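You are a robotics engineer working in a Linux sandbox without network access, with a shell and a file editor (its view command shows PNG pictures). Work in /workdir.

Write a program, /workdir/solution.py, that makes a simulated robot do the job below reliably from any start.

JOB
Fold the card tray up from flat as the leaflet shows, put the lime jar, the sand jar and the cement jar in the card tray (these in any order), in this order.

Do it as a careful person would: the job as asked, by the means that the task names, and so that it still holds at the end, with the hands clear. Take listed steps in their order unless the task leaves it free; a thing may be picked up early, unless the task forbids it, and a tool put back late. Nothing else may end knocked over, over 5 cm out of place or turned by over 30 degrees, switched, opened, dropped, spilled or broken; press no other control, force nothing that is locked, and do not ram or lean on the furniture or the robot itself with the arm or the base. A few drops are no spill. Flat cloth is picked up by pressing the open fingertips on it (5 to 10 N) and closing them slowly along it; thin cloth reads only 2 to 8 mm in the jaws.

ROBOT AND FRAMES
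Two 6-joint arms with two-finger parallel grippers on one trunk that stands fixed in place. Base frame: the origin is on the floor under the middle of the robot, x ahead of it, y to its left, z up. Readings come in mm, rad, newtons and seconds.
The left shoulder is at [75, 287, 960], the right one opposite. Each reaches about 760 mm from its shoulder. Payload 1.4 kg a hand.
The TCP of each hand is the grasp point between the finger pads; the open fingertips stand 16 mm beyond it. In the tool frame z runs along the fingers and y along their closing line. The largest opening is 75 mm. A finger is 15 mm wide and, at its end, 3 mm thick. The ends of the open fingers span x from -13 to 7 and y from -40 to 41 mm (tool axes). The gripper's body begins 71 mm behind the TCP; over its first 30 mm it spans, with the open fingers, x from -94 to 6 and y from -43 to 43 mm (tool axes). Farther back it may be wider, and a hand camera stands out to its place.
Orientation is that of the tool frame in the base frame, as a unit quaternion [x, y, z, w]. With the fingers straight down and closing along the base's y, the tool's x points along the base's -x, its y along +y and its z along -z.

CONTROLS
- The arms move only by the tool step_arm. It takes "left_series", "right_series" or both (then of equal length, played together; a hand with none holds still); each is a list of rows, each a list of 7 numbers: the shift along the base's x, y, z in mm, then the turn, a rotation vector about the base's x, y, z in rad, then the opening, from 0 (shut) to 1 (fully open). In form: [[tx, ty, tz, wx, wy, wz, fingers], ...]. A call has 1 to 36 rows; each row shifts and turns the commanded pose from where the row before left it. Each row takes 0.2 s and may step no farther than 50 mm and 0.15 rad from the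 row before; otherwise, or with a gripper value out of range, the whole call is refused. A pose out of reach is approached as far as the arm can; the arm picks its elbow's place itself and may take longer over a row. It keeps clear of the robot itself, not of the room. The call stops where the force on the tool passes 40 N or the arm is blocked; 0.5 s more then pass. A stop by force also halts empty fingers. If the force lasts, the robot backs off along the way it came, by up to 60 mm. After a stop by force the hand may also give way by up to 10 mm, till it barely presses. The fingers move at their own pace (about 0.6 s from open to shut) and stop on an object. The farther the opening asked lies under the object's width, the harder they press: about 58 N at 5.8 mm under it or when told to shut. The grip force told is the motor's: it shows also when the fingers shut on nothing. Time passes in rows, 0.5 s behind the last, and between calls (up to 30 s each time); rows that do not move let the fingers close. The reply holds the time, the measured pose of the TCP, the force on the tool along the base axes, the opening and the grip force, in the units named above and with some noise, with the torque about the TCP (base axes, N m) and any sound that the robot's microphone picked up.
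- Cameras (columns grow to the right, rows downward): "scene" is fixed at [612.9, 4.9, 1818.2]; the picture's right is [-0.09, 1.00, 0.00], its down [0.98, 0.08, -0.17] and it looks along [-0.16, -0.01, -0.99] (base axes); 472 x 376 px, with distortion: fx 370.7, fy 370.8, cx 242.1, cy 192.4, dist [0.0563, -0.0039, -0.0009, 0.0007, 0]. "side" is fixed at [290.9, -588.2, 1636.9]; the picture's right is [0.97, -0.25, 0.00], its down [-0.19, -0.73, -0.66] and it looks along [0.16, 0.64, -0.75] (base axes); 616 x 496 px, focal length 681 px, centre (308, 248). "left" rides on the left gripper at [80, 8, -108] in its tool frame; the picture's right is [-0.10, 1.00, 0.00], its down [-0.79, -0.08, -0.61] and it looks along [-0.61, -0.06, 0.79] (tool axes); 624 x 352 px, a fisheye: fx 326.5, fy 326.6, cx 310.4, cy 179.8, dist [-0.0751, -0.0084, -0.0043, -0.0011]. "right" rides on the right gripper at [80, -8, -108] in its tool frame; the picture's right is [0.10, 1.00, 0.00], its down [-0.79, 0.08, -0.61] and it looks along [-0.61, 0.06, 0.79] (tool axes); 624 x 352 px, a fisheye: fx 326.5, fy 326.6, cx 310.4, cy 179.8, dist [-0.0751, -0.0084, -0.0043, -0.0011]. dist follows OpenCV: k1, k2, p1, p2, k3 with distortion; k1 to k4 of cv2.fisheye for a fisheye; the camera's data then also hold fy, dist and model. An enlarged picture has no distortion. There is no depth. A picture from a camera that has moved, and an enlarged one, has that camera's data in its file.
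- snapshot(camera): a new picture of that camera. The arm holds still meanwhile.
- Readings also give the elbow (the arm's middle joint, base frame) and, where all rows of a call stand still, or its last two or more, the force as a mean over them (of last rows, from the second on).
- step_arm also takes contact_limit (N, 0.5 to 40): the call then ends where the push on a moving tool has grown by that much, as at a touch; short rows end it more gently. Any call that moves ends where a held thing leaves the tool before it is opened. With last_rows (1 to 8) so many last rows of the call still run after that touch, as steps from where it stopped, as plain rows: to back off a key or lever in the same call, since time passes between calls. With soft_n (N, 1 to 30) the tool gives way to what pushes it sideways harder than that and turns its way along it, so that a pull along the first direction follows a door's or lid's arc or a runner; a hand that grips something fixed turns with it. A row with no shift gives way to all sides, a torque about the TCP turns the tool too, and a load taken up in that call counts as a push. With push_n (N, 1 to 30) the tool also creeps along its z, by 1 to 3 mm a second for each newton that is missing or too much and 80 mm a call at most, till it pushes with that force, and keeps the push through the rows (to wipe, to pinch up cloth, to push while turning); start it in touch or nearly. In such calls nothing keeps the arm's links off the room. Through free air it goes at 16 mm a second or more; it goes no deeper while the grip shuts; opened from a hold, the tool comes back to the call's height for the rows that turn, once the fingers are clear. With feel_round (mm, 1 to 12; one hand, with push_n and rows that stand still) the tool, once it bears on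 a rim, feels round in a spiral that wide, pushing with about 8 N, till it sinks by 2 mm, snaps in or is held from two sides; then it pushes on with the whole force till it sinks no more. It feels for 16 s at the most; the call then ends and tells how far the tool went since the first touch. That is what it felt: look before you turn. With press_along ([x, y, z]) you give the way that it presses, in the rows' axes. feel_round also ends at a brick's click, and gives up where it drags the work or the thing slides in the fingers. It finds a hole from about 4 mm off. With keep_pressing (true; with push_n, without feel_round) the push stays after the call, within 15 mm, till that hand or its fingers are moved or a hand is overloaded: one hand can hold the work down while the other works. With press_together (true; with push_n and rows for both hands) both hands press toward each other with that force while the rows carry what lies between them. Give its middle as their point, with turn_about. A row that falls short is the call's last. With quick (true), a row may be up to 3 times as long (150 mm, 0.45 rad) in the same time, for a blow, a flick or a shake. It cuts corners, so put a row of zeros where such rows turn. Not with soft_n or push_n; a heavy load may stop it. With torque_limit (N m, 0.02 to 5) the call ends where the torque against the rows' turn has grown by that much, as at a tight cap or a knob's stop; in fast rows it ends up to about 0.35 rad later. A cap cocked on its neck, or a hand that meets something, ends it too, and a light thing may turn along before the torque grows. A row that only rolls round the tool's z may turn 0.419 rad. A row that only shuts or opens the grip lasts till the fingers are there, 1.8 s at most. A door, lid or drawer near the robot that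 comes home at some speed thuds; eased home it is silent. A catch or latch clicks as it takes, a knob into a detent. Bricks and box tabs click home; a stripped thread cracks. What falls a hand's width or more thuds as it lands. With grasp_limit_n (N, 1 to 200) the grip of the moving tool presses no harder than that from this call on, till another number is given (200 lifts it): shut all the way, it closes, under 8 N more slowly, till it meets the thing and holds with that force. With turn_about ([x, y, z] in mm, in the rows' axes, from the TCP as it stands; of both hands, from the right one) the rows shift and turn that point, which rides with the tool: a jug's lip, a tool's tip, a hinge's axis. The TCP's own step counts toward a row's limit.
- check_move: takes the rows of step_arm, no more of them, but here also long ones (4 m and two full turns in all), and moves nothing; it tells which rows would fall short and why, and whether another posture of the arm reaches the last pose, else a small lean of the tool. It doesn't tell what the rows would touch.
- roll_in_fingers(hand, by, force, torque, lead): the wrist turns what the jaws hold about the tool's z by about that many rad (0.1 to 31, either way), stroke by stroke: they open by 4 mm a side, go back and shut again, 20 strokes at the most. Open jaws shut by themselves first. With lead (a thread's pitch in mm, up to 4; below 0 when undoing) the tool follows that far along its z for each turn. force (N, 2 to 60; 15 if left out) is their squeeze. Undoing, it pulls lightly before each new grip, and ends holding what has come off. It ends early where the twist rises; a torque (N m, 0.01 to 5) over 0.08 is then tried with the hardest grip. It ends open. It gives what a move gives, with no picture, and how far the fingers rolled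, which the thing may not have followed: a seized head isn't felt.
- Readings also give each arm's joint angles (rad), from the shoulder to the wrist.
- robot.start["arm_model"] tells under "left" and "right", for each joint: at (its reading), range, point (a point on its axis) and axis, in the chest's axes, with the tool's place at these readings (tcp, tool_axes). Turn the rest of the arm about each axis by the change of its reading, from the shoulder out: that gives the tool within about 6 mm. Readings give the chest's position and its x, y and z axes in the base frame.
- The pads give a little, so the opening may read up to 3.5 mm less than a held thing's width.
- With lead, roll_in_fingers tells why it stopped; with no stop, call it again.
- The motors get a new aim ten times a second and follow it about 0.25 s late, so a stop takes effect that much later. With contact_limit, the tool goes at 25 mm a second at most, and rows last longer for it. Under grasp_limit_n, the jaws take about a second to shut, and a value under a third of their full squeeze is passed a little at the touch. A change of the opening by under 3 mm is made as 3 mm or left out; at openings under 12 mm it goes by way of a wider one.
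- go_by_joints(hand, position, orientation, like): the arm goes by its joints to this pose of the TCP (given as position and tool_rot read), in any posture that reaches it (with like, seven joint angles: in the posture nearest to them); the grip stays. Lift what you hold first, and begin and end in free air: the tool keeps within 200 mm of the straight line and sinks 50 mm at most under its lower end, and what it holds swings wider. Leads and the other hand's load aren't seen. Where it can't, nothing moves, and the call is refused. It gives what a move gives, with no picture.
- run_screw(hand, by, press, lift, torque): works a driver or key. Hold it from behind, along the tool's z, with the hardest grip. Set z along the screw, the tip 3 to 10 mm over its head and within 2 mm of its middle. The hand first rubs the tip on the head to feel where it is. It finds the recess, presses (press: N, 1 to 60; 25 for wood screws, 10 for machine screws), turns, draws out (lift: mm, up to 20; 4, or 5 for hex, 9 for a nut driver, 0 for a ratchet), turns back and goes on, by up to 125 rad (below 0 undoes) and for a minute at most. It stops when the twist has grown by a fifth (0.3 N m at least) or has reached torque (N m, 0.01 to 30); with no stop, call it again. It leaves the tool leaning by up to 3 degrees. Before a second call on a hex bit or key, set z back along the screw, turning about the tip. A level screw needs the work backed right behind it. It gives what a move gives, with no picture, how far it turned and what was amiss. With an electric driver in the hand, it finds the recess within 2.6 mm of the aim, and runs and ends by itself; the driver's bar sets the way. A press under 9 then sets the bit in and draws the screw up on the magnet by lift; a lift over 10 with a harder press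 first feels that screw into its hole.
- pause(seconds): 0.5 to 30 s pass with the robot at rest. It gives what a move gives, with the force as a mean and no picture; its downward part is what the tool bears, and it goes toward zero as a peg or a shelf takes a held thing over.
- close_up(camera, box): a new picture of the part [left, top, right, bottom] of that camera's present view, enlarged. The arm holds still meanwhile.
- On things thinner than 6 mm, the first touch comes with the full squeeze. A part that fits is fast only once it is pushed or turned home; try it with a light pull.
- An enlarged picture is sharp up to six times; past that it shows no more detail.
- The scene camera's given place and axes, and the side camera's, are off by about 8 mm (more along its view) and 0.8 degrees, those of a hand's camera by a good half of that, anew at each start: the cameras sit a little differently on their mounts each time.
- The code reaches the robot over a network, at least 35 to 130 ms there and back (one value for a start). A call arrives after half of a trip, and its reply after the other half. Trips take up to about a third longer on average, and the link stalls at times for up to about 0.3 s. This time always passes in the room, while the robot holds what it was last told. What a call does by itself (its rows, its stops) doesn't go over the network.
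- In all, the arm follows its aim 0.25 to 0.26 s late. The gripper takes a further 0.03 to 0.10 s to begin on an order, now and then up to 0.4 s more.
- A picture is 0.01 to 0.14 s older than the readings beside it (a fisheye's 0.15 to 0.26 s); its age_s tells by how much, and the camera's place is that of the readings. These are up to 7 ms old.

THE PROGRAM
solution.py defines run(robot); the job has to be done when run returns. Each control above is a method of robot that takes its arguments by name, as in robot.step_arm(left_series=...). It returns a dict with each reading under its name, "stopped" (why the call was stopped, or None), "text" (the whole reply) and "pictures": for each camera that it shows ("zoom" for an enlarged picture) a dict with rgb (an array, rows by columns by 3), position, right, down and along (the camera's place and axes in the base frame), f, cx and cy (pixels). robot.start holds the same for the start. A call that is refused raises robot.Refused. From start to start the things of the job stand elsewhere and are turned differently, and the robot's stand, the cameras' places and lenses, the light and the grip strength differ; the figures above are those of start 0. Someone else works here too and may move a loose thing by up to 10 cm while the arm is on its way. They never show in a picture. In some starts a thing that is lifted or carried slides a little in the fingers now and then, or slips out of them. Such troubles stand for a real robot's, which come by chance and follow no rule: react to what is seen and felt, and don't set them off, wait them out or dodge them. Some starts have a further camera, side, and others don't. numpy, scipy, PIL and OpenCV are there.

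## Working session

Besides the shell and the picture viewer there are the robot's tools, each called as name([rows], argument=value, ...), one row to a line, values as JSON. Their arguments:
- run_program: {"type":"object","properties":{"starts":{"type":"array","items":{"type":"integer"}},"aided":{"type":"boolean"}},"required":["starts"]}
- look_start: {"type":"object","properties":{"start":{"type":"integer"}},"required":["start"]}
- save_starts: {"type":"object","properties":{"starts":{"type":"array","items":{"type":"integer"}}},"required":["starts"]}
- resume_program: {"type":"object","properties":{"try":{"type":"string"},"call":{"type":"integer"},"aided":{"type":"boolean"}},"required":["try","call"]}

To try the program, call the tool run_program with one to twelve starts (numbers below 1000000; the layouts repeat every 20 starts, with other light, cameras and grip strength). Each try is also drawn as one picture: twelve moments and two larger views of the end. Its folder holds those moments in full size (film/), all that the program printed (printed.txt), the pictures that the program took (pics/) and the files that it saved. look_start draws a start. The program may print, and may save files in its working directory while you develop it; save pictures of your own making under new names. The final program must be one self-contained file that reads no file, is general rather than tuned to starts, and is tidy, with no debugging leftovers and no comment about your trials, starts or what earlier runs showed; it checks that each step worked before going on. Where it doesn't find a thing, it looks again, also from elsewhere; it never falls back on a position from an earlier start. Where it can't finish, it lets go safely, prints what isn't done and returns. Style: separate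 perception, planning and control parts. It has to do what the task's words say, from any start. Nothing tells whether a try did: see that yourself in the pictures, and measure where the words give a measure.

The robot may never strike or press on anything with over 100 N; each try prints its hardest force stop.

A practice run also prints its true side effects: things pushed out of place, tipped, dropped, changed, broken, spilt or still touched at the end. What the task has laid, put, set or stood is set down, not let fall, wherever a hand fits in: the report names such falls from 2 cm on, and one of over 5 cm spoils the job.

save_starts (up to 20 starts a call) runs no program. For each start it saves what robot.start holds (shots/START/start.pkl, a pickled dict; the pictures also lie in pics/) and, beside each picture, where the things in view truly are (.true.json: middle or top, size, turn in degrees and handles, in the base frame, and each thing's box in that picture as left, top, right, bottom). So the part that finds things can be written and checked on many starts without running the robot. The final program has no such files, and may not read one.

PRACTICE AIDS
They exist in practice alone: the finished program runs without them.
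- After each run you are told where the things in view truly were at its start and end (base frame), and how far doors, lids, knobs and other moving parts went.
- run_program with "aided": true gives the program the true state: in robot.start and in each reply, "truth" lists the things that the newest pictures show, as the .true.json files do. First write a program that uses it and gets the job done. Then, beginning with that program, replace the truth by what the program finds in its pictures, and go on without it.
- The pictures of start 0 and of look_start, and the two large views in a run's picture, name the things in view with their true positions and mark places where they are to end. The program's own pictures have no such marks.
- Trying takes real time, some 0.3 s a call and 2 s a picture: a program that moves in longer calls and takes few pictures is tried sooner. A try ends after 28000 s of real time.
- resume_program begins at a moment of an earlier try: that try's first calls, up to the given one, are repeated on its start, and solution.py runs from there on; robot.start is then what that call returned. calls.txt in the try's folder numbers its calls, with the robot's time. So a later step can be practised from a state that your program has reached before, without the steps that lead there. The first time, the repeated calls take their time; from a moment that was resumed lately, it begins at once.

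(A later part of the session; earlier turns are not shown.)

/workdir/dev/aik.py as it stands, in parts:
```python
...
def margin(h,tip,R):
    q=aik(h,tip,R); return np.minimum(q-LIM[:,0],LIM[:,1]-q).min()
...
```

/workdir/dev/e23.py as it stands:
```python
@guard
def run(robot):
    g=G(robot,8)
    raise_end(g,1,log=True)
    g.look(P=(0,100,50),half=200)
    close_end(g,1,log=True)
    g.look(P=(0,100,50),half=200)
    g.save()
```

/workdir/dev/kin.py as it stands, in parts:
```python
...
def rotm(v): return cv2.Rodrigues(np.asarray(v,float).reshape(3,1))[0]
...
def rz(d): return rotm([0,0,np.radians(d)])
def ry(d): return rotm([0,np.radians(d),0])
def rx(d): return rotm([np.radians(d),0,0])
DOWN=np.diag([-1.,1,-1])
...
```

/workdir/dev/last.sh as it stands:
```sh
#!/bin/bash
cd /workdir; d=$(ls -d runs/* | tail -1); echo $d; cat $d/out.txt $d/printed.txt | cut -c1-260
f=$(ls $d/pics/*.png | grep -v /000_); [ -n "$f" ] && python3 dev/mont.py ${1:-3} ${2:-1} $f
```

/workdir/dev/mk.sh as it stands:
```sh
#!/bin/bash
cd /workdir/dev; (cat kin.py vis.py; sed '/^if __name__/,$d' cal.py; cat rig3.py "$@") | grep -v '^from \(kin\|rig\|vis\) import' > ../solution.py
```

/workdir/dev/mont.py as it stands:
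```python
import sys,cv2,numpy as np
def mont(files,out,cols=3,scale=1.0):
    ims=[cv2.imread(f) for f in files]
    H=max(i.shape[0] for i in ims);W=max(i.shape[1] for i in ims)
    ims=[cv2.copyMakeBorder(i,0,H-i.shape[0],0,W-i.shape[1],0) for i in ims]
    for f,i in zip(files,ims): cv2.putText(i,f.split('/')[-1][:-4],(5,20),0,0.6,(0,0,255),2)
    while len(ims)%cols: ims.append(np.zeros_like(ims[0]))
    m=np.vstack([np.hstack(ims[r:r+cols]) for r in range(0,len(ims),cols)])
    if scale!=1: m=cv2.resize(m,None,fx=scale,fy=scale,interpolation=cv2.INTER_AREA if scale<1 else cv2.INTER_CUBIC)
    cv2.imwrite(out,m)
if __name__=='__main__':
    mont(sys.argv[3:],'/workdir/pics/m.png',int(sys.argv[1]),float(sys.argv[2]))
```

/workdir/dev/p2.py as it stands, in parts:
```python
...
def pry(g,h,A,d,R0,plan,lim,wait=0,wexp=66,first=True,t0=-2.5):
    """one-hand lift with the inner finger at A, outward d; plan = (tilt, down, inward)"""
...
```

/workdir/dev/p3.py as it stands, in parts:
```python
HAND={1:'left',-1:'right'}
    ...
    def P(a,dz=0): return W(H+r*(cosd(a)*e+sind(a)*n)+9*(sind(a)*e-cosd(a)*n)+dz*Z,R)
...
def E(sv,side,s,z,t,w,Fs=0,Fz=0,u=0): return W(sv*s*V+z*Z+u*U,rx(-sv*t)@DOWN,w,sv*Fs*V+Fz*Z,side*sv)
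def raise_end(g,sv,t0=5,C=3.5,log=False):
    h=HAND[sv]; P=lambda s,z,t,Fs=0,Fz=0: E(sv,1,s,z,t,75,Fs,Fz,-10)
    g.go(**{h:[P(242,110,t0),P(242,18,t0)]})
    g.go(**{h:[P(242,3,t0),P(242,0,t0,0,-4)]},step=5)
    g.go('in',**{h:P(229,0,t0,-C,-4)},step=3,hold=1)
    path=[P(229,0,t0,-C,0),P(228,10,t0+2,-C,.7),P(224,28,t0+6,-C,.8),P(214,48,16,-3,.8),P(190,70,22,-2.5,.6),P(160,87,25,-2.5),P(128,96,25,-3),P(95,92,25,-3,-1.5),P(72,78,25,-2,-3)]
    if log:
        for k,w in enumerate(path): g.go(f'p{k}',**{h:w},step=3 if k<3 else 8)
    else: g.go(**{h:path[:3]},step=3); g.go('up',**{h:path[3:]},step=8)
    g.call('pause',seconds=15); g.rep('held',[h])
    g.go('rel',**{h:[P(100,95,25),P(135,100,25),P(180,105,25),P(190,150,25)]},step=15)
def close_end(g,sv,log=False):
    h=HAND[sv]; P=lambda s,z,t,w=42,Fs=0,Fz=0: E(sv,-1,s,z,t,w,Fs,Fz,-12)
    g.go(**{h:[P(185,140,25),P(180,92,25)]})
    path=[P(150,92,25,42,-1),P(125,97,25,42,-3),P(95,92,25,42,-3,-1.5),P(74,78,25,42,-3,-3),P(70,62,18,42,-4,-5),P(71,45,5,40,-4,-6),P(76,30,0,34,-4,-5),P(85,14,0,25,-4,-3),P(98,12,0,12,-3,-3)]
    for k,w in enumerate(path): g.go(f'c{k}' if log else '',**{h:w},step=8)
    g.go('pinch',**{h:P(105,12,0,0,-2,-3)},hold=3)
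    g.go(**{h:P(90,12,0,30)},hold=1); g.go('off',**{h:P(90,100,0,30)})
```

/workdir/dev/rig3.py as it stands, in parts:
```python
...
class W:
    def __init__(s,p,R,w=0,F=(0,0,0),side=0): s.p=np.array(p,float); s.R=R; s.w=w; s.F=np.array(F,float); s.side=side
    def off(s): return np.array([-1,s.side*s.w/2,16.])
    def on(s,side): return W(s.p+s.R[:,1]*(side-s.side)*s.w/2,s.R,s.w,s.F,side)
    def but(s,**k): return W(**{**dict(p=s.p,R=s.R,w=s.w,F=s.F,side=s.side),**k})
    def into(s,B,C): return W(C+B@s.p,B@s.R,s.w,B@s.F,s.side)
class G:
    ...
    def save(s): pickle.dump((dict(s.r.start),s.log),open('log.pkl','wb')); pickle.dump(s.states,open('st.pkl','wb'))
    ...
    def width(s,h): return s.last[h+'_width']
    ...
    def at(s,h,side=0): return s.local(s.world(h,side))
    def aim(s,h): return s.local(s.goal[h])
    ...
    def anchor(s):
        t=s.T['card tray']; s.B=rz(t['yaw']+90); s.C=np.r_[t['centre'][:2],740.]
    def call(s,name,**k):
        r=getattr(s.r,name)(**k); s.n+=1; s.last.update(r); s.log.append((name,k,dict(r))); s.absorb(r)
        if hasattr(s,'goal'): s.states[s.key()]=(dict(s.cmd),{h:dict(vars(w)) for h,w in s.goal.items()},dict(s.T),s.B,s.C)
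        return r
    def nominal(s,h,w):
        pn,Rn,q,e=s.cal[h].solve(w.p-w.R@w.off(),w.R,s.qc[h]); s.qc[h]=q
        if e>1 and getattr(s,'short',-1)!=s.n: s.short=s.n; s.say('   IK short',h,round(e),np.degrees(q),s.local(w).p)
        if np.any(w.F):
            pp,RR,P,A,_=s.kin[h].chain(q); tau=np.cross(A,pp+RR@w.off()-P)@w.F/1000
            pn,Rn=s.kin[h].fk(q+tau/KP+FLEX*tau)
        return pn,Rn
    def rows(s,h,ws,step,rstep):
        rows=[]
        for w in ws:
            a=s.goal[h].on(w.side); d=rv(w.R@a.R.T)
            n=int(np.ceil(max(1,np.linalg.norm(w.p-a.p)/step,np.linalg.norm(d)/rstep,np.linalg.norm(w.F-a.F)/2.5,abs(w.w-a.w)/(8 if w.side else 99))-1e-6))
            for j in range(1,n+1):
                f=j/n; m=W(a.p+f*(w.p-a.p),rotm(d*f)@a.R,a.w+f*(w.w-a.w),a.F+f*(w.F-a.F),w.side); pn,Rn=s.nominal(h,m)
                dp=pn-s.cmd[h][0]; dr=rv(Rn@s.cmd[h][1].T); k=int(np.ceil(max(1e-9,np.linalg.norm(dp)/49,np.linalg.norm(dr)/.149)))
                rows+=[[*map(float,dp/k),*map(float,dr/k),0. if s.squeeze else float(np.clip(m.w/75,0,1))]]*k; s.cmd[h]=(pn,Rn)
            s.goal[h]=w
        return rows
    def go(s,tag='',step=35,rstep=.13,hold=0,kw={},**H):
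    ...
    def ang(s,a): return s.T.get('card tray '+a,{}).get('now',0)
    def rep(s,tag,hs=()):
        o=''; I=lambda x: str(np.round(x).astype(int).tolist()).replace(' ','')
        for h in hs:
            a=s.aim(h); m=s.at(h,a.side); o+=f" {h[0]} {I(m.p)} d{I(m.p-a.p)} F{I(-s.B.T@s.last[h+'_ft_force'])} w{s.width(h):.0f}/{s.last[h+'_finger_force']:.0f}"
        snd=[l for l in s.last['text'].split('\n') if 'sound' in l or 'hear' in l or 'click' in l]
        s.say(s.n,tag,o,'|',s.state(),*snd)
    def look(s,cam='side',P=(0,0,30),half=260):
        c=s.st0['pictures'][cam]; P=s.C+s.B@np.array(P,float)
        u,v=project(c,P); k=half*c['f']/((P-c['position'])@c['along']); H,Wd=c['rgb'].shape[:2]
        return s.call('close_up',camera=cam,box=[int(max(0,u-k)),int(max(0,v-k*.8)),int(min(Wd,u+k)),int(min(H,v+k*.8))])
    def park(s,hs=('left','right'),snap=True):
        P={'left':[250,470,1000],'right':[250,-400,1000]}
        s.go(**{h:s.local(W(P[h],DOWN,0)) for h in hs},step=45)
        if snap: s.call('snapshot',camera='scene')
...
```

resume_program(try="029_start8", call=84, aided=true)

```text
start 8: the program ran to its end; ended at 506 s after 29 calls; force stops 0; side effects: keep box is still touched; picture: runs/031_start8/film.png
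truly, at the start (base frame, mm): card tray middle [365.0, 180.0, 741.0], turned -90.0 degrees; lime jar middle [323.0, -140.0, 777.0], turned -90.0 degrees; card tray inside top [369.0, 180.0, 743.0], turned -90.0 degrees; sand jar middle [405.0, -140.0, 777.0], turned -90.0 degrees; cement jar middle [487.0, -140.0, 777.0], turned -90.0 degrees; jar tray middle [405.0, -140.0, 745.0], turned -90.0 degrees; card tray front wall middle [269.0, 180.0, 741.0], turned to 0.0 degrees (shut 90.0, open 0.0); card tray right inner wall middle [365.0, -22.0, 741.0], turned to 0.0 degrees (shut 90.0, open 0.0); card tray right front ear middle [271.0, 45.0, 741.0], turned to 0.0 degrees (shut 90.0, open 0.0); card tray right wall top middle [365.0, 10.0, 741.0], turned to 0.0 degrees (shut 90.0, open 0.0); card tray right outer wall middle [365.0, 42.0, 741.0], turned to 0.0 degrees (shut 90.0, open 0.0); card tray back wall middle [461.0, 180.0, 741.0], turned to 0.0 degrees (shut 90.0, open 0.0); card tray left front ear middle [271.0, 315.0, 741.0], turned to 0.0 degrees (shut 90.0, open 0.0); card tray left outer wall middle [365.0, 318.0, 741.0], turned to 0.0 degrees (shut 90.0, open 0.0); card tray right back ear middle [459.0, 45.0, 741.0], turned to 0.0 degrees (shut 90.0, open 0.0); card tray left wall top middle [365.0, 350.0, 741.0], turned to 0.0 degrees (shut 90.0, open 0.0)
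truly, at the end (base frame, mm): card tray middle [386.0, 180.0, 741.0], turned -91.0 degrees; lime jar middle [323.0, -140.0, 777.0], turned -90.0 degrees; card tray inside top [390.0, 180.0, 743.0], turned -91.0 degrees; sand jar middle [405.0, -140.0, 777.0], turned -90.0 degrees; cement jar middle [487.0, -140.0, 777.0], turned -90.0 degrees; card tray front wall middle [308.0, 182.0, 768.0], turned to 67.3 degrees (shut 90.0, open 0.0); card tray left front ear middle [337.0, 297.0, 778.0], turned to 68.7 degrees (shut 90.0, open 0.0); card tray back wall middle [460.0, 178.0, 770.0], turned to 75.7 degrees (shut 90.0, open 0.0); card tray left back ear middle [436.0, 297.0, 775.0], turned to 62.7 degrees (shut 90.0, open 0.0); card tray right outer wall middle [383.0, 43.0, 742.0], turned to 0.1 degrees (shut 90.0, open 0.0); card tray left outer wall middle [389.0, 317.0, 742.0], turned to 0.3 degrees (shut 90.0, open 0.0); card tray right front ear middle [306.0, 47.0, 767.0], turned to -0.6 degrees (shut 90.0, open 0.0); card tray left wall top middle [390.0, 350.0, 742.0], turned to -0.4 degrees (shut 90.0, open 0.0); card tray right back ear middle [456.0, 44.0, 768.0], turned to -0.2 degrees (shut 90.0, open 0.0); card tray right wall top middle [382.0, 10.0, 742.0], turned to -0.1 degrees (shut 90.0, open 0.0); card tray left inner wall middle [390.0, 382.0, 742.0], turned to -0.2 degrees (shut 90.0, open 0.0)
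truly, parts that move: card tray front wall turns from 90 (shut) to 0 (open) degrees: 0 at the start, 0 to 67.3 on the way, 67.3 at the end; card tray right inner wall turns from 90 (shut) to 0 (open) degrees: 0 at the start, -0.1 to 0 on the way, -0.1 at the end; card tray right front ear turns from 90 (shut) to 0 (open) degrees: 0 at the start, -0.6 to 0 on the way, -0.6 at the end; card tray right wall top turns from 90 (shut) to 0 (open) degrees: 0 at the start, -0.1 to 0 on the way, -0.1 at the end; card tray right outer wall turns from 90 (shut) to 0 (open) degrees: 0 at the start, 0 to 0.1 on the way, 0.1 at the end; card tray back wall turns from 90 (shut) to 0 (open) degrees: 0 at the start, 0 to 76.2 on the way, 75.7 at the end; card tray left front ear turns from 90 (shut) to 0 (open) degrees: 0 at the start, 0 to 71.1 on the way, 68.7 at the end; card tray left outer wall turns from 90 (shut) to 0 (open) degrees: 0 at the start, 0 to 8.2 on the way, 0.3 at the end
```

```bash
cd /workdir; bash dev/last.sh 2
```

```text
runs/031_start8
3 in  l [-12,227,0] d[-2,-2,0] F[-1,-5,-2] w75/0 | tray [0, 0, 1] yaw -1 tilt 0 F=67 B=76 lfe=71 lbe=78
4 p0  l [-12,227,1] d[-2,-2,1] F[1,-5,2] w75/0 | tray [0, 0, 1] yaw -1 tilt 0 F=67 B=76 lfe=71 lbe=78
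5 p1  l [-12,227,13] d[-2,-1,3] F[-1,-4,2] w75/0 | tray [0, 0, 1] yaw -1 tilt 0 F=67 B=76 lfe=71 lbe=78 lo=4 lt=2 li=2
6 p2  l [-12,223,31] d[-2,-1,3] F[1,-4,2] w75/0 | tray [0, 0, 1] yaw -1 tilt 0 F=67 B=76 lfe=71 lbe=78 lo=8 lt=7 li=6
7 p3  l [-14,198,51] d[-4,-16,3] F[-4,-1,1] w75/0 | tray [0, 0, 1] yaw -1 tilt 0 F=67 B=76 lfe=71 lbe=78
8 p4  l [-14,177,73] d[-4,-13,3] F[0,1,1] w75/0 | tray [0, 0, 1] yaw -1 tilt 0 F=67 B=76 lfe=71 lbe=78
9 p5  l [-11,148,91] d[-1,-12,4] F[0,-1,2] w75/0 | tray [0, 0, 1] yaw -1 tilt 0 F=67 B=76 lfe=71 lbe=78
10 p6  l [-11,114,101] d[-1,-14,5] F[-6,-3,0] w75/0 | tray [0, 0, 1] yaw -1 tilt 0 F=67 B=76 lfe=71 lbe=78
11 p7  l [-12,83,95] d[-2,-12,3] F[-2,-1,0] w75/0 | tray [0, 0, 1] yaw -1 tilt 0 F=67 B=76 lfe=71 lbe=78
12 p8  l [-10,67,81] d[0,-5,3] F[-1,-1,0] w75/0 | tray [0, 0, 1] yaw -1 tilt 0 F=67 B=76 lfe=71 lbe=78
13 held  l [-10,66,80] d[0,-6,2] F[1,1,0] w75/0 | tray [0, 0, 1] yaw -1 tilt 0 F=67 B=76 lfe=71 lbe=78
14 rel  l [-8,188,152] d[2,-2,2] F[4,2,2] w75/0 | tray [0, 0, 1] yaw -1 tilt 0 F=67 B=76 lfe=71 lbe=78
17 c0  l [-12,147,97] d[0,-3,5] F[-2,-2,0] w42/0 | tray [0, 0, 1] yaw -1 tilt 0 F=67 B=76 lfe=71 lbe=78
18 c1  l [-14,113,105] d[-2,-12,8] F[1,0,0] w42/0 | tray [0, 0, 1] yaw -1 tilt 0 F=67 B=76 lfe=71 lbe=78
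19 c2  l [-14,86,96] d[-2,-9,4] F[-2,-1,0] w42/0 | tray [0, 0, 1] yaw -1 tilt 0 F=67 B=76 lfe=71 lbe=78
20 c3  l [-13,66,82] d[-1,-8,4] F[0,0,-1] w42/0 | tray [0, 0, 1] yaw -1 tilt 0 F=67 B=76 lfe=71 lbe=78
21 c4  l [-16,59,62] d[-4,-11,0] F[3,0,-2] w42/0 | tray [0, 0, 1] yaw -1 tilt 0 F=67 B=76 lfe=71 lbe=78
22 c5  l [-15,58,43] d[-3,-13,-2] F[2,-1,0] w39/0 | tray [0, 0, 1] yaw -1 tilt 0 F=67 B=76 lfe=71 lbe=78
23 c6  l [-15,60,29] d[-3,-16,-1] F[3,-1,-1] w33/0 | tray [0, 0, 1] yaw -1 tilt 0 F=67 B=76 lfe=71 lbe=78
24 c7  l [-11,66,17] d[1,-19,3] F[-1,1,-1] w25/0 | tray [0, 0, 1] yaw -1 tilt 0 F=67 B=76 lfe=71 lbe=78
25 c8  l [-11,82,15] d[1,-16,3] F[1,0,-1] w12/0 | tray [0, 0, 1] yaw -1 tilt 0 F=67 B=76 lfe=71 lbe=78
26 pinch  l [-13,94,12] d[-1,-11,0] F[0,1,-1] w0/39 | tray [0, 0, 1] yaw -1 tilt 0 F=67 B=76 lfe=71 lbe=78
28 off  l [-12,90,101] d[0,0,1] F[-1,0,2] w30/0 | tray [0, 0, 1] yaw -1 tilt 0 F=67 B=76 lfe=69 lbe=63
```

View /workdir/pics/m.png

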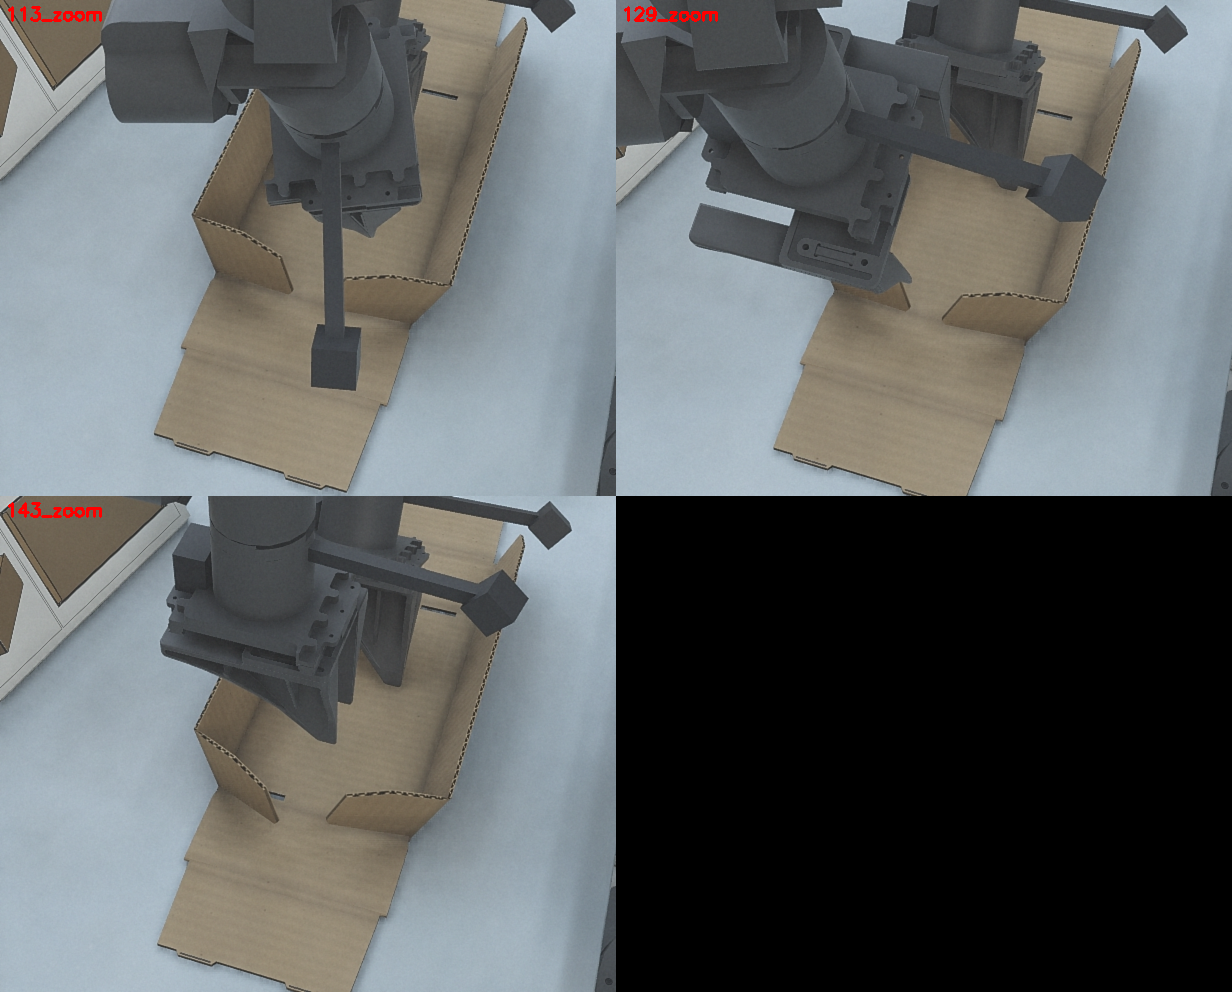

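```bash
cd /workdir; python3 - <<'E'
s=open('dev/p3.py').read()
a=s.index("def raise_end"); b=s.index("def close_end")
new='''def prelift(g,sv):
    h=HAND[sv]; pry(g,h,168*sv*V+3*Z,sv*V,DOWN,[(2,14,1),(15,13,1),(42,10,0)],11,15,63)
    g.go(**{h:g.aim(h).but(p=g.aim(h).p+35*Z)})
def raise_end(g,sv,t0=25,log=False):
    h=HAND[sv]; P=lambda s,z,t,Fs=0,Fz=0: E(sv,1,s,z,t,75,Fs,Fz,0)
    g.go(**{h:[P(245,40,t0),P(245,18,t0)]})
    g.go(**{h:[P(245,4,t0),P(243,1,t0,0,-2)]},step=5)
    g.go('in',**{h:P(224,1,t0,-1.5,-2)},step=3,hold=1)
    path=[P(222,6,t0,-1.5,.5),P(216,22,t0,-1.5,.8),P(204,42,t0,-2,.8),P(182,65,25,-2,.6),P(156,84,25,-2.5),P(128,96,25,-3),P(95,92,25,-3,-1.5),P(72,78,25,-2,-3)]
    if log:
        for k,w in enumerate(path): g.go(f'p{k}',**{h:w},step=3 if k<3 else 5)
    else: g.go(**{h:path[:3]},step=3); g.go('up',**{h:path[3:]},step=5)
    g.call('pause',seconds=15); g.rep('held',[h])
    g.go('rel',**{h:[P(100,95,25),P(135,100,25),P(180,105,25),P(190,150,25)]},step=15)
'''
open('dev/p3.py','w').write(s[:a]+new+s[b:])
E
sed -i 's/    raise_end(g,1,log=True)/    prelift(g,1); raise_end(g,1,log=True)/' dev/e23.py
bash dev/mk.sh p2.py p3.py e23.py; python3 dev/dry.py 8 029_start8
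```

```text
(no output)
```

resume_program(try="029_start8", call=84, aided=true)

```text
start 8: the program ran to its end; ended at 575 s after 35 calls; force stops 1, the hardest at 40 N; side effects: keep box is still touched; keep box left inner is still touched; picture: runs/032_start8/film.png
truly, at the start (base frame, mm): card tray middle [365.0, 180.0, 741.0], turned -90.0 degrees; lime jar middle [323.0, -140.0, 777.0], turned -90.0 degrees; card tray inside top [369.0, 180.0, 743.0], turned -90.0 degrees; sand jar middle [405.0, -140.0, 777.0], turned -90.0 degrees; cement jar middle [487.0, -140.0, 777.0], turned -90.0 degrees; jar tray middle [405.0, -140.0, 745.0], turned -90.0 degrees; card tray front wall middle [269.0, 180.0, 741.0], turned to 0.0 degrees (shut 90.0, open 0.0); card tray right inner wall middle [365.0, -22.0, 741.0], turned to 0.0 degrees (shut 90.0, open 0.0); card tray right front ear middle [271.0, 45.0, 741.0], turned to 0.0 degrees (shut 90.0, open 0.0); card tray right wall top middle [365.0, 10.0, 741.0], turned to 0.0 degrees (shut 90.0, open 0.0); card tray right outer wall middle [365.0, 42.0, 741.0], turned to 0.0 degrees (shut 90.0, open 0.0); card tray back wall middle [461.0, 180.0, 741.0], turned to 0.0 degrees (shut 90.0, open 0.0); card tray left front ear middle [271.0, 315.0, 741.0], turned to 0.0 degrees (shut 90.0, open 0.0); card tray left outer wall middle [365.0, 318.0, 741.0], turned to 0.0 degrees (shut 90.0, open 0.0); card tray right back ear middle [459.0, 45.0, 741.0], turned to 0.0 degrees (shut 90.0, open 0.0); card tray left wall top middle [365.0, 350.0, 741.0], turned to 0.0 degrees (shut 90.0, open 0.0)
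truly, at the end (base frame, mm): card tray middle [386.0, 178.0, 741.0], turned -91.0 degrees; lime jar middle [323.0, -140.0, 777.0], turned -90.0 degrees; card tray inside top [390.0, 178.0, 743.0], turned -91.0 degrees; sand jar middle [405.0, -140.0, 777.0], turned -90.0 degrees; cement jar middle [487.0, -140.0, 777.0], turned -90.0 degrees; card tray left wall top middle [388.0, 276.0, 802.0], turned to 15.0 degrees (shut 90.0, open 0.0); card tray left inner wall middle [387.0, 246.0, 807.0], turned to 61.9 degrees (shut 90.0, open 0.0); card tray left outer wall middle [388.0, 282.0, 770.0], turned to 99.2 degrees (shut 90.0, open 0.0); card tray left front ear middle [335.0, 271.0, 777.0], turned to 116.4 degrees (shut 90.0, open 0.0); card tray front wall middle [308.0, 180.0, 768.0], turned to 67.1 degrees (shut 90.0, open 0.0); card tray left back ear middle [440.0, 269.0, 777.0], turned to 116.5 degrees (shut 90.0, open 0.0); card tray back wall middle [463.0, 177.0, 768.0], turned to 67.2 degrees (shut 90.0, open 0.0); card tray right outer wall middle [383.0, 41.0, 742.0], turned to 0.1 degrees (shut 90.0, open 0.0); card tray right front ear middle [305.0, 45.0, 767.0], turned to -0.5 degrees (shut 90.0, open 0.0); card tray right back ear middle [460.0, 42.0, 767.0], turned to -0.2 degrees (shut 90.0, open 0.0); card tray right wall top middle [382.0, 9.0, 742.0], turned to -0.1 degrees (shut 90.0, open 0.0)
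truly, parts that move: card tray front wall turns from 90 (shut) to 0 (open) degrees: 0 at the start, 0 to 67.3 on the way, 67.1 at the end; card tray right inner wall turns from 90 (shut) to 0 (open) degrees: 0 at the start, 0 to 0 on the way, 0 at the end; card tray right front ear turns from 90 (shut) to 0 (open) degrees: 0 at the start, -0.6 to 0 on the way, -0.5 at the end; card tray right wall top turns from 90 (shut) to 0 (open) degrees: 0 at the start, -0.1 to 0 on the way, -0.1 at the end; card tray right outer wall turns from 90 (shut) to 0 (open) degrees: 0 at the start, 0 to 0.1 on the way, 0.1 at the end; card tray back wall turns from 90 (shut) to 0 (open) degrees: 0 at the start, 0 to 76.2 on the way, 67.2 at the end; card tray left front ear turns from 90 (shut) to 0 (open) degrees: 0 at the start, 0 to 117.5 on the way, 116.4 at the end; card tray left outer wall turns from 90 (shut) to 0 (open) degrees: 0 at the start, -0.1 to 100.4 on the way, 99.2 at the end
```

```bash
cd /workdir; bash dev/last.sh 2 | sed 's/tray \[0, 0, 1\] yaw -1 tilt 0//'
```

```text
runs/032_start8
4 close  l [-1,172,0] d[-1,4,-3] F[0,-2,-12] w58/8 |  F=67 B=76 lfe=71 lbe=78
5 lift  l [1,177,10] d[1,9,7] F[-1,-4,-7] w44/5 |  F=67 B=73 lfe=71 lbe=94 lt=8 li=38
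9 rel  l [-2,170,12] d[-2,-1,0] F[0,0,1] w75/0 |  F=67 B=65 lfe=71 lbe=78 li=16
13 in  l [0,220,1] d[0,-4,0] F[-1,-2,1] w75/0 |  F=67 B=65 lfe=71 lbe=78 li=17
14 p0  l [0,217,10] d[0,-5,4] F[-4,-3,2] w75/0 |  F=67 B=65 lfe=71 lbe=78 li=21
15 p1  l [0,211,26] d[0,-5,4] F[-1,-1,2] w75/1 |  F=67 B=65 lfe=71 lbe=78 lo=6 lt=4 li=25
16 p2  l [0,199,45] d[0,-5,3] F[-1,-2,1] w75/0 |  F=67 B=65 lfe=71 lbe=78 lo=12 lt=8 li=32
17 p3  l [0,179,69] d[0,-3,4] F[-1,-3,0] w75/1 |  F=67 B=65 lfe=71 lbe=78 lo=26 lt=10 li=35
18 p4  l [0,152,87] d[0,-4,3] F[-2,-3,0] w75/1 |  F=67 B=65 lfe=71 lbe=78 lo=45 lt=10 li=36
19 p5  l [0,120,101] d[0,-8,5] F[-7,-2,1] w75/0 |  F=66 B=65 lfe=79 lbe=79 lo=68 lt=8 li=32
20 p6  l [0,87,97] d[0,-8,5] F[-2,-1,-1] w75/0 |  F=66 B=65 lfe=88 lbe=88 lo=88 lt=8 li=32
21 p7  l [0,69,84] d[0,-3,6] F[0,-1,-4] w75/0 |  F=66 B=65 lfe=103 lbe=102 lo=95 lt=13 li=42
22 held  l [0,68,84] d[0,-4,6] F[0,-1,-4] w75/0 |  F=66 B=65 lfe=104 lbe=103 lo=96 lt=13 li=43
23 rel  l [1,187,151] d[1,-3,1] F[-4,-2,0] w75/0 |  F=66 B=65 lfe=72 lbe=78 lo=54 li=23
26 c0  l [-12,148,96] d[0,-2,4] F[-3,-3,0] w42/0 |  F=66 B=65 lfe=75 lbe=78 lo=60 lt=2 li=23
27 c1  l [-13,115,103] d[-1,-10,6] F[4,0,0] w42/0 |  F=66 B=65 lfe=84 lbe=84 lo=78 lt=2 li=23
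28 c2  l [-14,87,95] d[-2,-8,3] F[0,-2,-1] w42/0 |  F=66 B=65 lfe=92 lbe=92 lo=91 lt=6 li=31
29 c3  l [-13,68,83] d[-1,-6,5] F[0,-2,-3] w42/0 |  F=65 B=65 lfe=108 lbe=108 lo=98 lt=12 li=42
30 c4  l [-13,62,73] d[-1,-8,11] F[-2,-5,-7] w42/0 |  F=66 B=66 lfe=113 lbe=113 lo=100 lt=12 li=55
31 c5  l [-12,60,68] d[0,-11,23] F[0,-6,-17] w41/0 |  F=66 B=66 lfe=115 lbe=115 lo=100 lt=10 li=62
32 c6  l [-12,60,65] d[0,-16,35] F[0,-5,-24] w34/0 |  F=67 B=67 lfe=116 lbe=116 lo=100 lt=10 li=66
33 c7  l [-13,65,63] d[-1,-20,49] F[1,-1,-29] w26/6 |  F=67 B=67 lfe=118 lbe=118 lo=100 lt=14 li=62
34 c8  l [-13,77,67] d[-1,-21,55] F[0,-1,-5] w12/0 |  F=67 B=67 lfe=117 lbe=117 lo=99 lt=15 li=62
STOP stopped in row 2 (left hand): the force on the tool passed its limit at 40 N (the readings are from after the stop); the commanded pose is now the measured one []
```

View /workdir/pics/m.png

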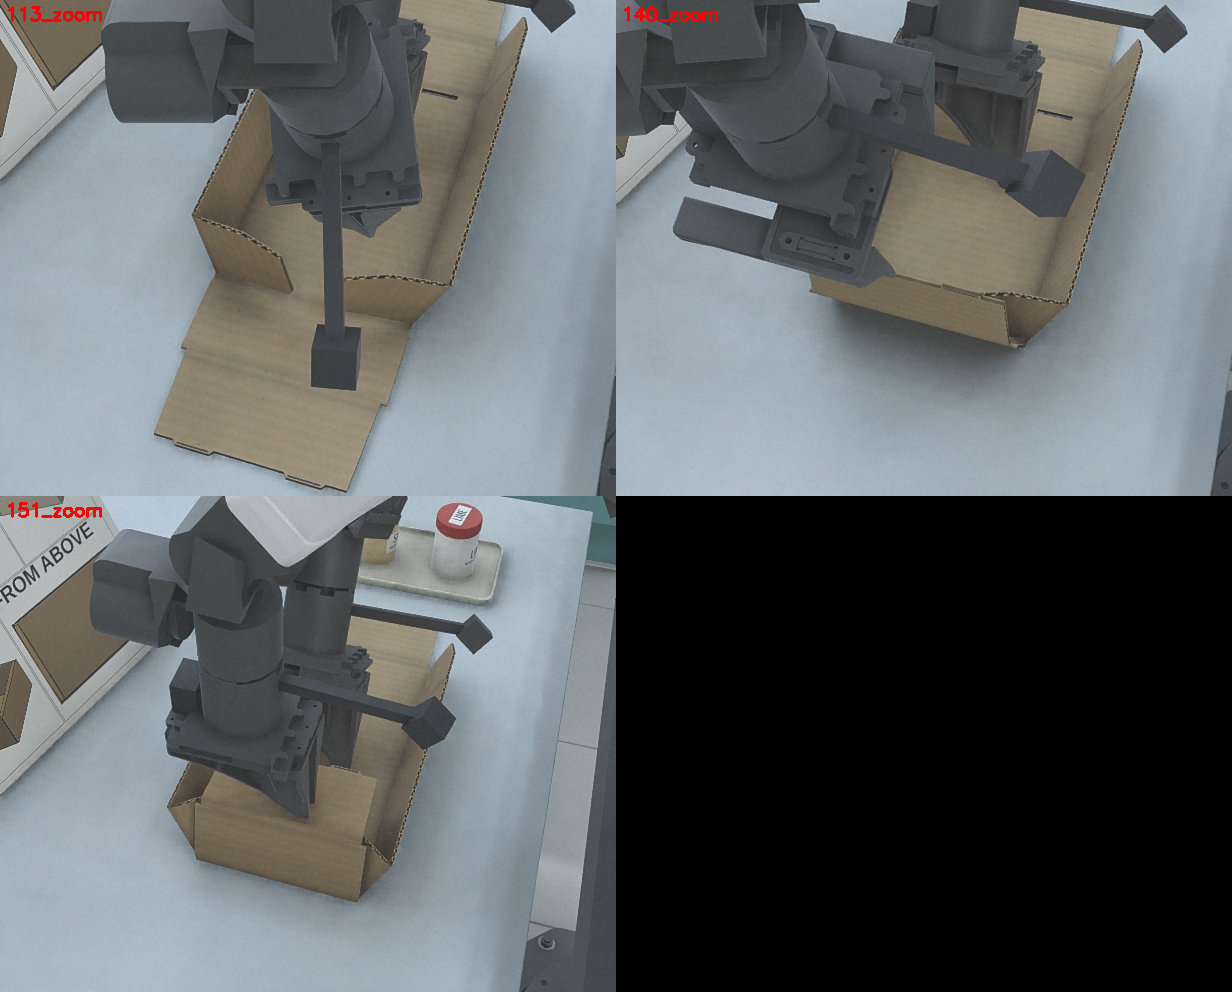

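```bash
cd /workdir/dev; cat > t8.py <<'E'
from aik import *
for name,sg in(('front',-1),('back',1)):
    print(name)
    for y in(60,100,140,180,230,280):
        row=[]
        for x in(250,280,310,340,370,400,430,460):
            top=-1
            for o in range(0,75,2):
                R=ry(-sg*o)@rz(-90)@DOWN
                if margin('left',np.array([x+sg*66,y,742])-R[:,2]*12,R)<2: break
                top=o
            row.append(f'{top:4d}')
        print(y,*row)
E
python3 t8.py
```

```text
front
60   58   52   48   42   38   32   28   22
100   60   56   50   46   40   36   30   26
140   64   58   54   48   44   38   34   28
180   66   60   56   50   46   40   36   30
230   70   64   58   52   48   42   38   32
280   72   66   60   54   48   44   38   34
back
60   74   74   74   74   74   74   74   -1
100   74   74   74   74   74   74   74   74
140   74   70   70   70   70   72   74   74
180   66   64   64   64   66   68   70   72
230   54   54   56   58   60   64   66   70
280   36   44   52   54   58   60   64   66
```

```bash
cd /workdir; python3 - <<'E'
s=open('dev/rig3.py').read()
s=s.replace("def __init__(s,p,R,w=0,F=(0,0,0),side=0): s.p=np.array(p,float); s.R=R; s.w=w; s.F=np.array(F,float); s.side=side",
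"def __init__(s,p,R,w=0,F=(0,0,0),side=0,M=(0,0,0)): s.p=np.array(p,float); s.R=R; s.w=w; s.F=np.array(F,float); s.side=side; s.M=np.array(M,float)")
s=s.replace("s.R,s.w,s.F,side)","s.R,s.w,s.F,side,s.M)").replace("F=s.F,side=s.side),**k","F=s.F,side=s.side,M=s.M),**k").replace("s.w,B@s.F,s.side)","s.w,B@s.F,s.side,B@s.M)")
s=s.replace("if np.any(w.F):","if np.any(w.F) or np.any(w.M):").replace("@w.F/1000","@w.F/1000+A@w.M").replace("a.F+f*(w.F-a.F),w.side)","a.F+f*(w.F-a.F),w.side,a.M+f*(w.M-a.M))")
open('dev/rig3.py','w').write(s)
E
cat > dev/p4.py <<'E'
sind=lambda a: np.sin(np.radians(a)); cosd=lambda a: np.cos(np.radians(a))
HAND={1:'left',-1:'right'}; NAME={1:'back wall',-1:'front wall'}; O=(0,0,0)
def pry(g,h,d,R0,plan,lim,wait,wexp,first,t0=-2.5):
    A=58*d+3*Z; ax=np.cross(d,Z); side=-np.sign(R0[:,1]@d); Rt=lambda t: rotm(ax*np.radians(t))@R0
    def P(z,t,F,X=0,w=75): return W(A+z*Z,Rt(t),w,-F*Z-X*d,side)
    N,X=plan[0][1:]; top=plan[-1][0]
    if first: g.go(**{h:[P(110,t0,0),P(22,t0,0)]})
    g.go(**{h:[P(4,t0,0),P(0,t0,2),P(0,t0,N)]},step=5)
    g.go(**{h:[P(0,t0,N,0,w) for w in np.r_[np.arange(72,wexp,-3),wexp]]},kw=dict(grasp_limit_n=lim))
    g.squeeze=True
    g.call('step_arm',**{h+'_series':[[0]*6+[w/75] for w in np.r_[np.arange(wexp-3,max(wexp-30,0),-3),0,0]]},grasp_limit_n=lim); g.rep('close',[h])
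    w0=g.width(h)
    if w0>25: g.go('lift',**{h:[P(0,t0,N,X,w0)]+[P(0,t,n,x,w0) for t,n,x in plan]},rstep=.04,hold=1)
    if wait and g.width(h)>25: g.call('pause',seconds=wait)
    g.squeeze=False
    if g.width(h)<25: return False
    g.go(**{h:P(0,top,5)},hold=1,kw=dict(grasp_limit_n=200)); g.go(**{h:P(0,t0,3)})
    a=g.at(h,side).p; A=A+d*((a-A)@d); g.go('rel',**{h:P(9,t0,0)})
    return True
def wall(g,sg,top,to,h='left'):
    d=sg*U; ax=np.cross(d,Z); R0=rz(-90)@DOWN
    C=(([(2,20,5),(20,19,4)],12,5,66),([(2,17,4),(15,16,3),(40,11,0)],12,5,63),([(2,15,3),(15,14,2),(42,11,0)],12,5,57),([(0,18,2),(20,14,0)],30,0,30))
    for k,c in enumerate(C):
        more=pry(g,h,d,R0,*c,first=k==0); g.anchor()
        if not more: break
    if g.width(h)<1: g.save(); raise SystemExit
    Rt=lambda t: rotm(ax*np.radians(t))@R0; hinge=66.5*d+1.5*Z
    def Q(t,w=0,F=3,l=11,M=0): return W(hinge+Rt(t)@[0,0,-l],Rt(t),w,-(F+M/.133)*Z,0,M*ax)
    g.go(**{h:Q(-4,0,3,2)},kw=dict(grasp_limit_n=30))
    g.go('loose',**{h:Q(-4,14,3,2)},hold=1,kw=dict(grasp_limit_n=200)); g.go('up',**{h:Q(-4,14,0)},hold=1)
    g.go('pinch',**{h:Q(-4,0,0)},hold=3)
    g.go('over',**{h:[Q(0,M=.4),Q(top/2,M=.65),Q(top,M=.8)]},rstep=.05)
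    g.call('pause',seconds=5); g.rep('held',[h])
    g.go('back',**{h:[Q(top-25,M=.4),Q(-4,F=0)]},rstep=.08)
    a=g.aim(h); a=a.but(p=a.p+g.B.T@(np.r_[to,740]-g.C)+2*Z); g.go('moved',**{h:a},step=12)
    a=a.but(w=40); g.go(**{h:a},hold=2); g.go('off',**{h:a.but(p=a.p+100*Z)}); g.anchor()
def grab(g,sv,lean=20,v=80):
    h=HAND[-sv]; R=rx(sv*lean)@rz(sv*90)@DOWN; p=np.array([-66.5,-sv*v,9])
    g.go(**{h:[W(p+[-2,0,110],R,50),W(p+[-2,0,25],R,50)]}); g.go(**{h:W(p,R,50)},step=6)
    g.go(**{h:[W(p,R,w) for w in (40,30,20,10,0)]},hold=3); g.go('grab',**{h:W(p,R,0,-14*Z,0,[0,.2,0])}); g.anchor()
def ear(g,su,sv,top=142,wait=3,r=42,l=30,t=20):
    h=HAND[sv]; th=g.ang(NAME[su]); R=rx(-sv*t)@rz(-sv*70)@DOWN
    H=np.array([su*(66.5+l*cosd(th)),sv*105,1.5+l*sind(th)]); n=np.array([-su*sind(th),0,cosd(th)]); e=sv*V
    def P(a,dz=0): return W(H+r*(cosd(a)*e+sind(a)*n)+(9+5*sind(max(a,0)))*(sind(a)*e-cosd(a)*n)+dz*Z,R)
    g.go(**{h:[P(-30,70),P(-30)]})
    g.go('ear',**{h:[P(a) for a in np.linspace(-15,top,16)]})
    g.call('pause',seconds=wait)
    g.go('off',**{h:[P(top-25),P(top-50),P(top-70,5),P(top-70,70)]})
def E(sv,side,s,z,t,w,Fs=0,Fz=0,u=0,lean=12): return W(sv*s*V+z*Z+u*U,rx(-sv*t)@ry(-lean)@DOWN,w,sv*Fs*V+Fz*Z,side*sv)
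def raise_end(g,sv,t0=18,log=False):
    h=HAND[sv]; o=HAND[-sv]; P=lambda s,z,t,Fs=0,Fz=0,w=75: E(sv,1,s,z,t,w,Fs,Fz,-8)
    a=g.aim(o); g.go('lifted',**{o:[a.but(F=O),a.but(F=O,M=O,p=a.p+25*Z)]},step=6)
    g.go(**{h:[P(244,100,t0),P(244,22,t0)]})
    g.go(**{h:[P(244,6,t0),P(242,3,t0,0,-1)]},step=5)
    g.go('in',**{h:P(220,3,t0+7,0,-1)},step=4,hold=1)
    g.go('down',**{o:[a.but(F=O),a]},step=6)
    path=[P(218,10,25,-1,.5),P(214,24,25,-1,.8),P(202,44,25,-1.5,.8),P(182,65,25,-1.5,.6),P(156,84,25,-2),P(128,96,25,-2.5),P(95,92,25,-2.5,-1.5,60),P(72,76,25,-2,-3,50)]
    if log:
        for k,w in enumerate(path): g.go(f'p{k}',**{h:w},step=3 if k<3 else 5)
    else: g.go(**{h:path[:3]},step=3); g.go('up',**{h:path[3:]},step=5)
    g.call('pause',seconds=5); g.rep('held',[h])
    g.go('rel',**{h:[P(100,95,25,w=60),P(135,100,25),P(180,105,25),P(190,150,25)]},step=15)
E
cat > dev/e24.py <<'E'
@guard
def run(robot):
    g=G(robot,8); g.park()
    wall(g,1,62,[410,190]); wall(g,-1,40,[365,195])
    g.park(); g.anchor()
    grab(g,-1); g.look(half=300)
    for su in(1,-1): ear(g,su,-1)
    raise_end(g,-1,log=True)
    g.look(); g.save()
E
bash dev/mk.sh p4.py e24.py; python3 dev/dry.py 8
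```

```text
(no output)
```

run_program(starts=[8], aided=true)

```text
start 8: the program ran to its end; ended at 159 s after 28 calls; force stops 0; side effects: keep box is still touched; picture: runs/033_start8/film.png
truly, at the start (base frame, mm): card tray middle [365.0, 180.0, 741.0], turned -90.0 degrees; lime jar middle [323.0, -140.0, 777.0], turned -90.0 degrees; card tray inside top [369.0, 180.0, 743.0], turned -90.0 degrees; sand jar middle [405.0, -140.0, 777.0], turned -90.0 degrees; cement jar middle [487.0, -140.0, 777.0], turned -90.0 degrees; jar tray middle [405.0, -140.0, 745.0], turned -90.0 degrees; card tray front wall middle [269.0, 180.0, 741.0], turned to 0.0 degrees (shut 90.0, open 0.0); card tray right inner wall middle [365.0, -22.0, 741.0], turned to 0.0 degrees (shut 90.0, open 0.0); card tray right front ear middle [271.0, 45.0, 741.0], turned to 0.0 degrees (shut 90.0, open 0.0); card tray right wall top middle [365.0, 10.0, 741.0], turned to 0.0 degrees (shut 90.0, open 0.0); card tray right outer wall middle [365.0, 42.0, 741.0], turned to 0.0 degrees (shut 90.0, open 0.0); card tray back wall middle [461.0, 180.0, 741.0], turned to 0.0 degrees (shut 90.0, open 0.0); card tray left front ear middle [271.0, 315.0, 741.0], turned to 0.0 degrees (shut 90.0, open 0.0); card tray left outer wall middle [365.0, 318.0, 741.0], turned to 0.0 degrees (shut 90.0, open 0.0); card tray right back ear middle [459.0, 45.0, 741.0], turned to 0.0 degrees (shut 90.0, open 0.0); card tray left wall top middle [365.0, 350.0, 741.0], turned to 0.0 degrees (shut 90.0, open 0.0)
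truly, at the end (base frame, mm): card tray middle [341.0, 181.0, 741.0], turned -90.0 degrees; lime jar middle [323.0, -140.0, 777.0], turned -90.0 degrees; card tray inside top [345.0, 181.0, 743.0], turned -90.0 degrees; sand jar middle [405.0, -140.0, 777.0], turned -90.0 degrees; cement jar middle [487.0, -140.0, 777.0], turned -90.0 degrees; card tray front wall middle [246.0, 181.0, 742.0], turned to 0.1 degrees (shut 90.0, open 0.0); card tray left front ear middle [247.0, 316.0, 742.0], turned to 0.0 degrees (shut 90.0, open 0.0); card tray right front ear middle [247.0, 46.0, 742.0], turned to 0.0 degrees (shut 90.0, open 0.0); card tray left outer wall middle [341.0, 319.0, 742.0], turned to 0.4 degrees (shut 90.0, open 0.0); card tray right outer wall middle [341.0, 44.0, 742.0], turned to 0.4 degrees (shut 90.0, open 0.0); card tray left wall top middle [341.0, 351.0, 742.0], turned to -0.0 degrees (shut 90.0, open 0.0); card tray back wall middle [436.0, 181.0, 746.0], turned to 9.4 degrees (shut 90.0, open 0.0); card tray right wall top middle [341.0, 11.0, 742.0], turned to -0.0 degrees (shut 90.0, open 0.0); card tray left inner wall middle [341.0, 383.0, 742.0], turned to -0.0 degrees (shut 90.0, open 0.0); card tray right inner wall middle [341.0, -21.0, 742.0], turned to -0.0 degrees (shut 90.0, open 0.0); card tray left back ear middle [435.0, 316.0, 746.0], turned to 0.0 degrees (shut 90.0, open 0.0)
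truly, parts that move: card tray front wall turns from 90 (shut) to 0 (open) degrees: 0 at the start, 0 to 0.1 on the way, 0.1 at the end; card tray right inner wall turns from 90 (shut) to 0 (open) degrees: 0 at the start, 0 to 0 on the way, -0 at the end; card tray right front ear turns from 90 (shut) to 0 (open) degrees: 0 at the start, 0 to 0 on the way, 0 at the end; card tray right wall top turns from 90 (shut) to 0 (open) degrees: 0 at the start, 0 to 0 on the way, -0 at the end; card tray right outer wall turns from 90 (shut) to 0 (open) degrees: 0 at the start, 0 to 0.5 on the way, 0.4 at the end; card tray back wall turns from 90 (shut) to 0 (open) degrees: 0 at the start, 0 to 24.7 on the way, 9.4 at the end; card tray left front ear turns from 90 (shut) to 0 (open) degrees: 0 at the start, 0 to 0 on the way, 0 at the end; card tray left outer wall turns from 90 (shut) to 0 (open) degrees: 0 at the start, 0 to 0.5 on the way, 0.4 at the end
```

```bash
cd /workdir; bash dev/last.sh 2 | sed 's/ tilt 0//; s/ yaw 0//'
```

```text
runs/033_start8
6 close  l [61,0,-1] d[3,0,-4] F[-2,1,-21] w64/10 | tray [1, 0, 1] 
7 lift  l [52,-2,-2] d[-6,-2,-5] F[-7,2,-21] w63/10 | tray [1, 0, 1] B=25
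11 rel  l [59,0,9] d[0,0,-3] F[1,1,0] w75/0 | tray [-1, 1, 2] B=9
14 close  l [62,-2,0] d[4,-2,-3] F[-1,1,-18] w63/7 | tray [2, 0, 1] B=9
15 lift  l [59,1,2] d[1,1,-1] F[-1,0,-7] w20/0 | tray [-7, 1, 2] B=13
17 loose  l [66,-1,4] d[0,-1,0] F[-1,1,-2] w14/0 | tray [-14, -1, 12] tilt 9 B=9
18 up  l [66,0,9] d[-1,0,-3] F[0,1,1] w14/0 | tray [-15, -1, 1] B=10
19 pinch  l [66,0,10] d[-2,0,-2] F[0,-1,0] w0/39 | tray [-15, -1, 1] B=10
20 over  l [56,0,3] d[-1,0,-3] F[0,1,-6] w0/39 | tray [-15, -1, 2] B=9
21 held  l [56,0,3] d[-1,0,-3] F[-1,1,-5] w0/39 | tray [-15, -1, 2] B=9
22 back  l [66,-1,16] d[-1,-1,3] F[7,-2,-1] w0/39 | tray [-16, -1, 1] B=9
23 moved  l [120,6,19] d[0,-2,4] F[7,-2,-1] w0/38 | tray [-16, -1, 1] B=9
25 off  l [118,7,113] d[-3,-1,-2] F[2,0,2] w40/0 | tray [-16, -1, 1] B=9
27   l [-62,0,3] d[-4,0,0] F[-1,1,-8] w75/0 | tray [0, 0, 1] B=9
STOP None ["left hand out of reach, approached as far as the arm can: row 8 (row 8: the arm would meet the robot's body; short by 6.0 mm and 0.017 rad)"]
```

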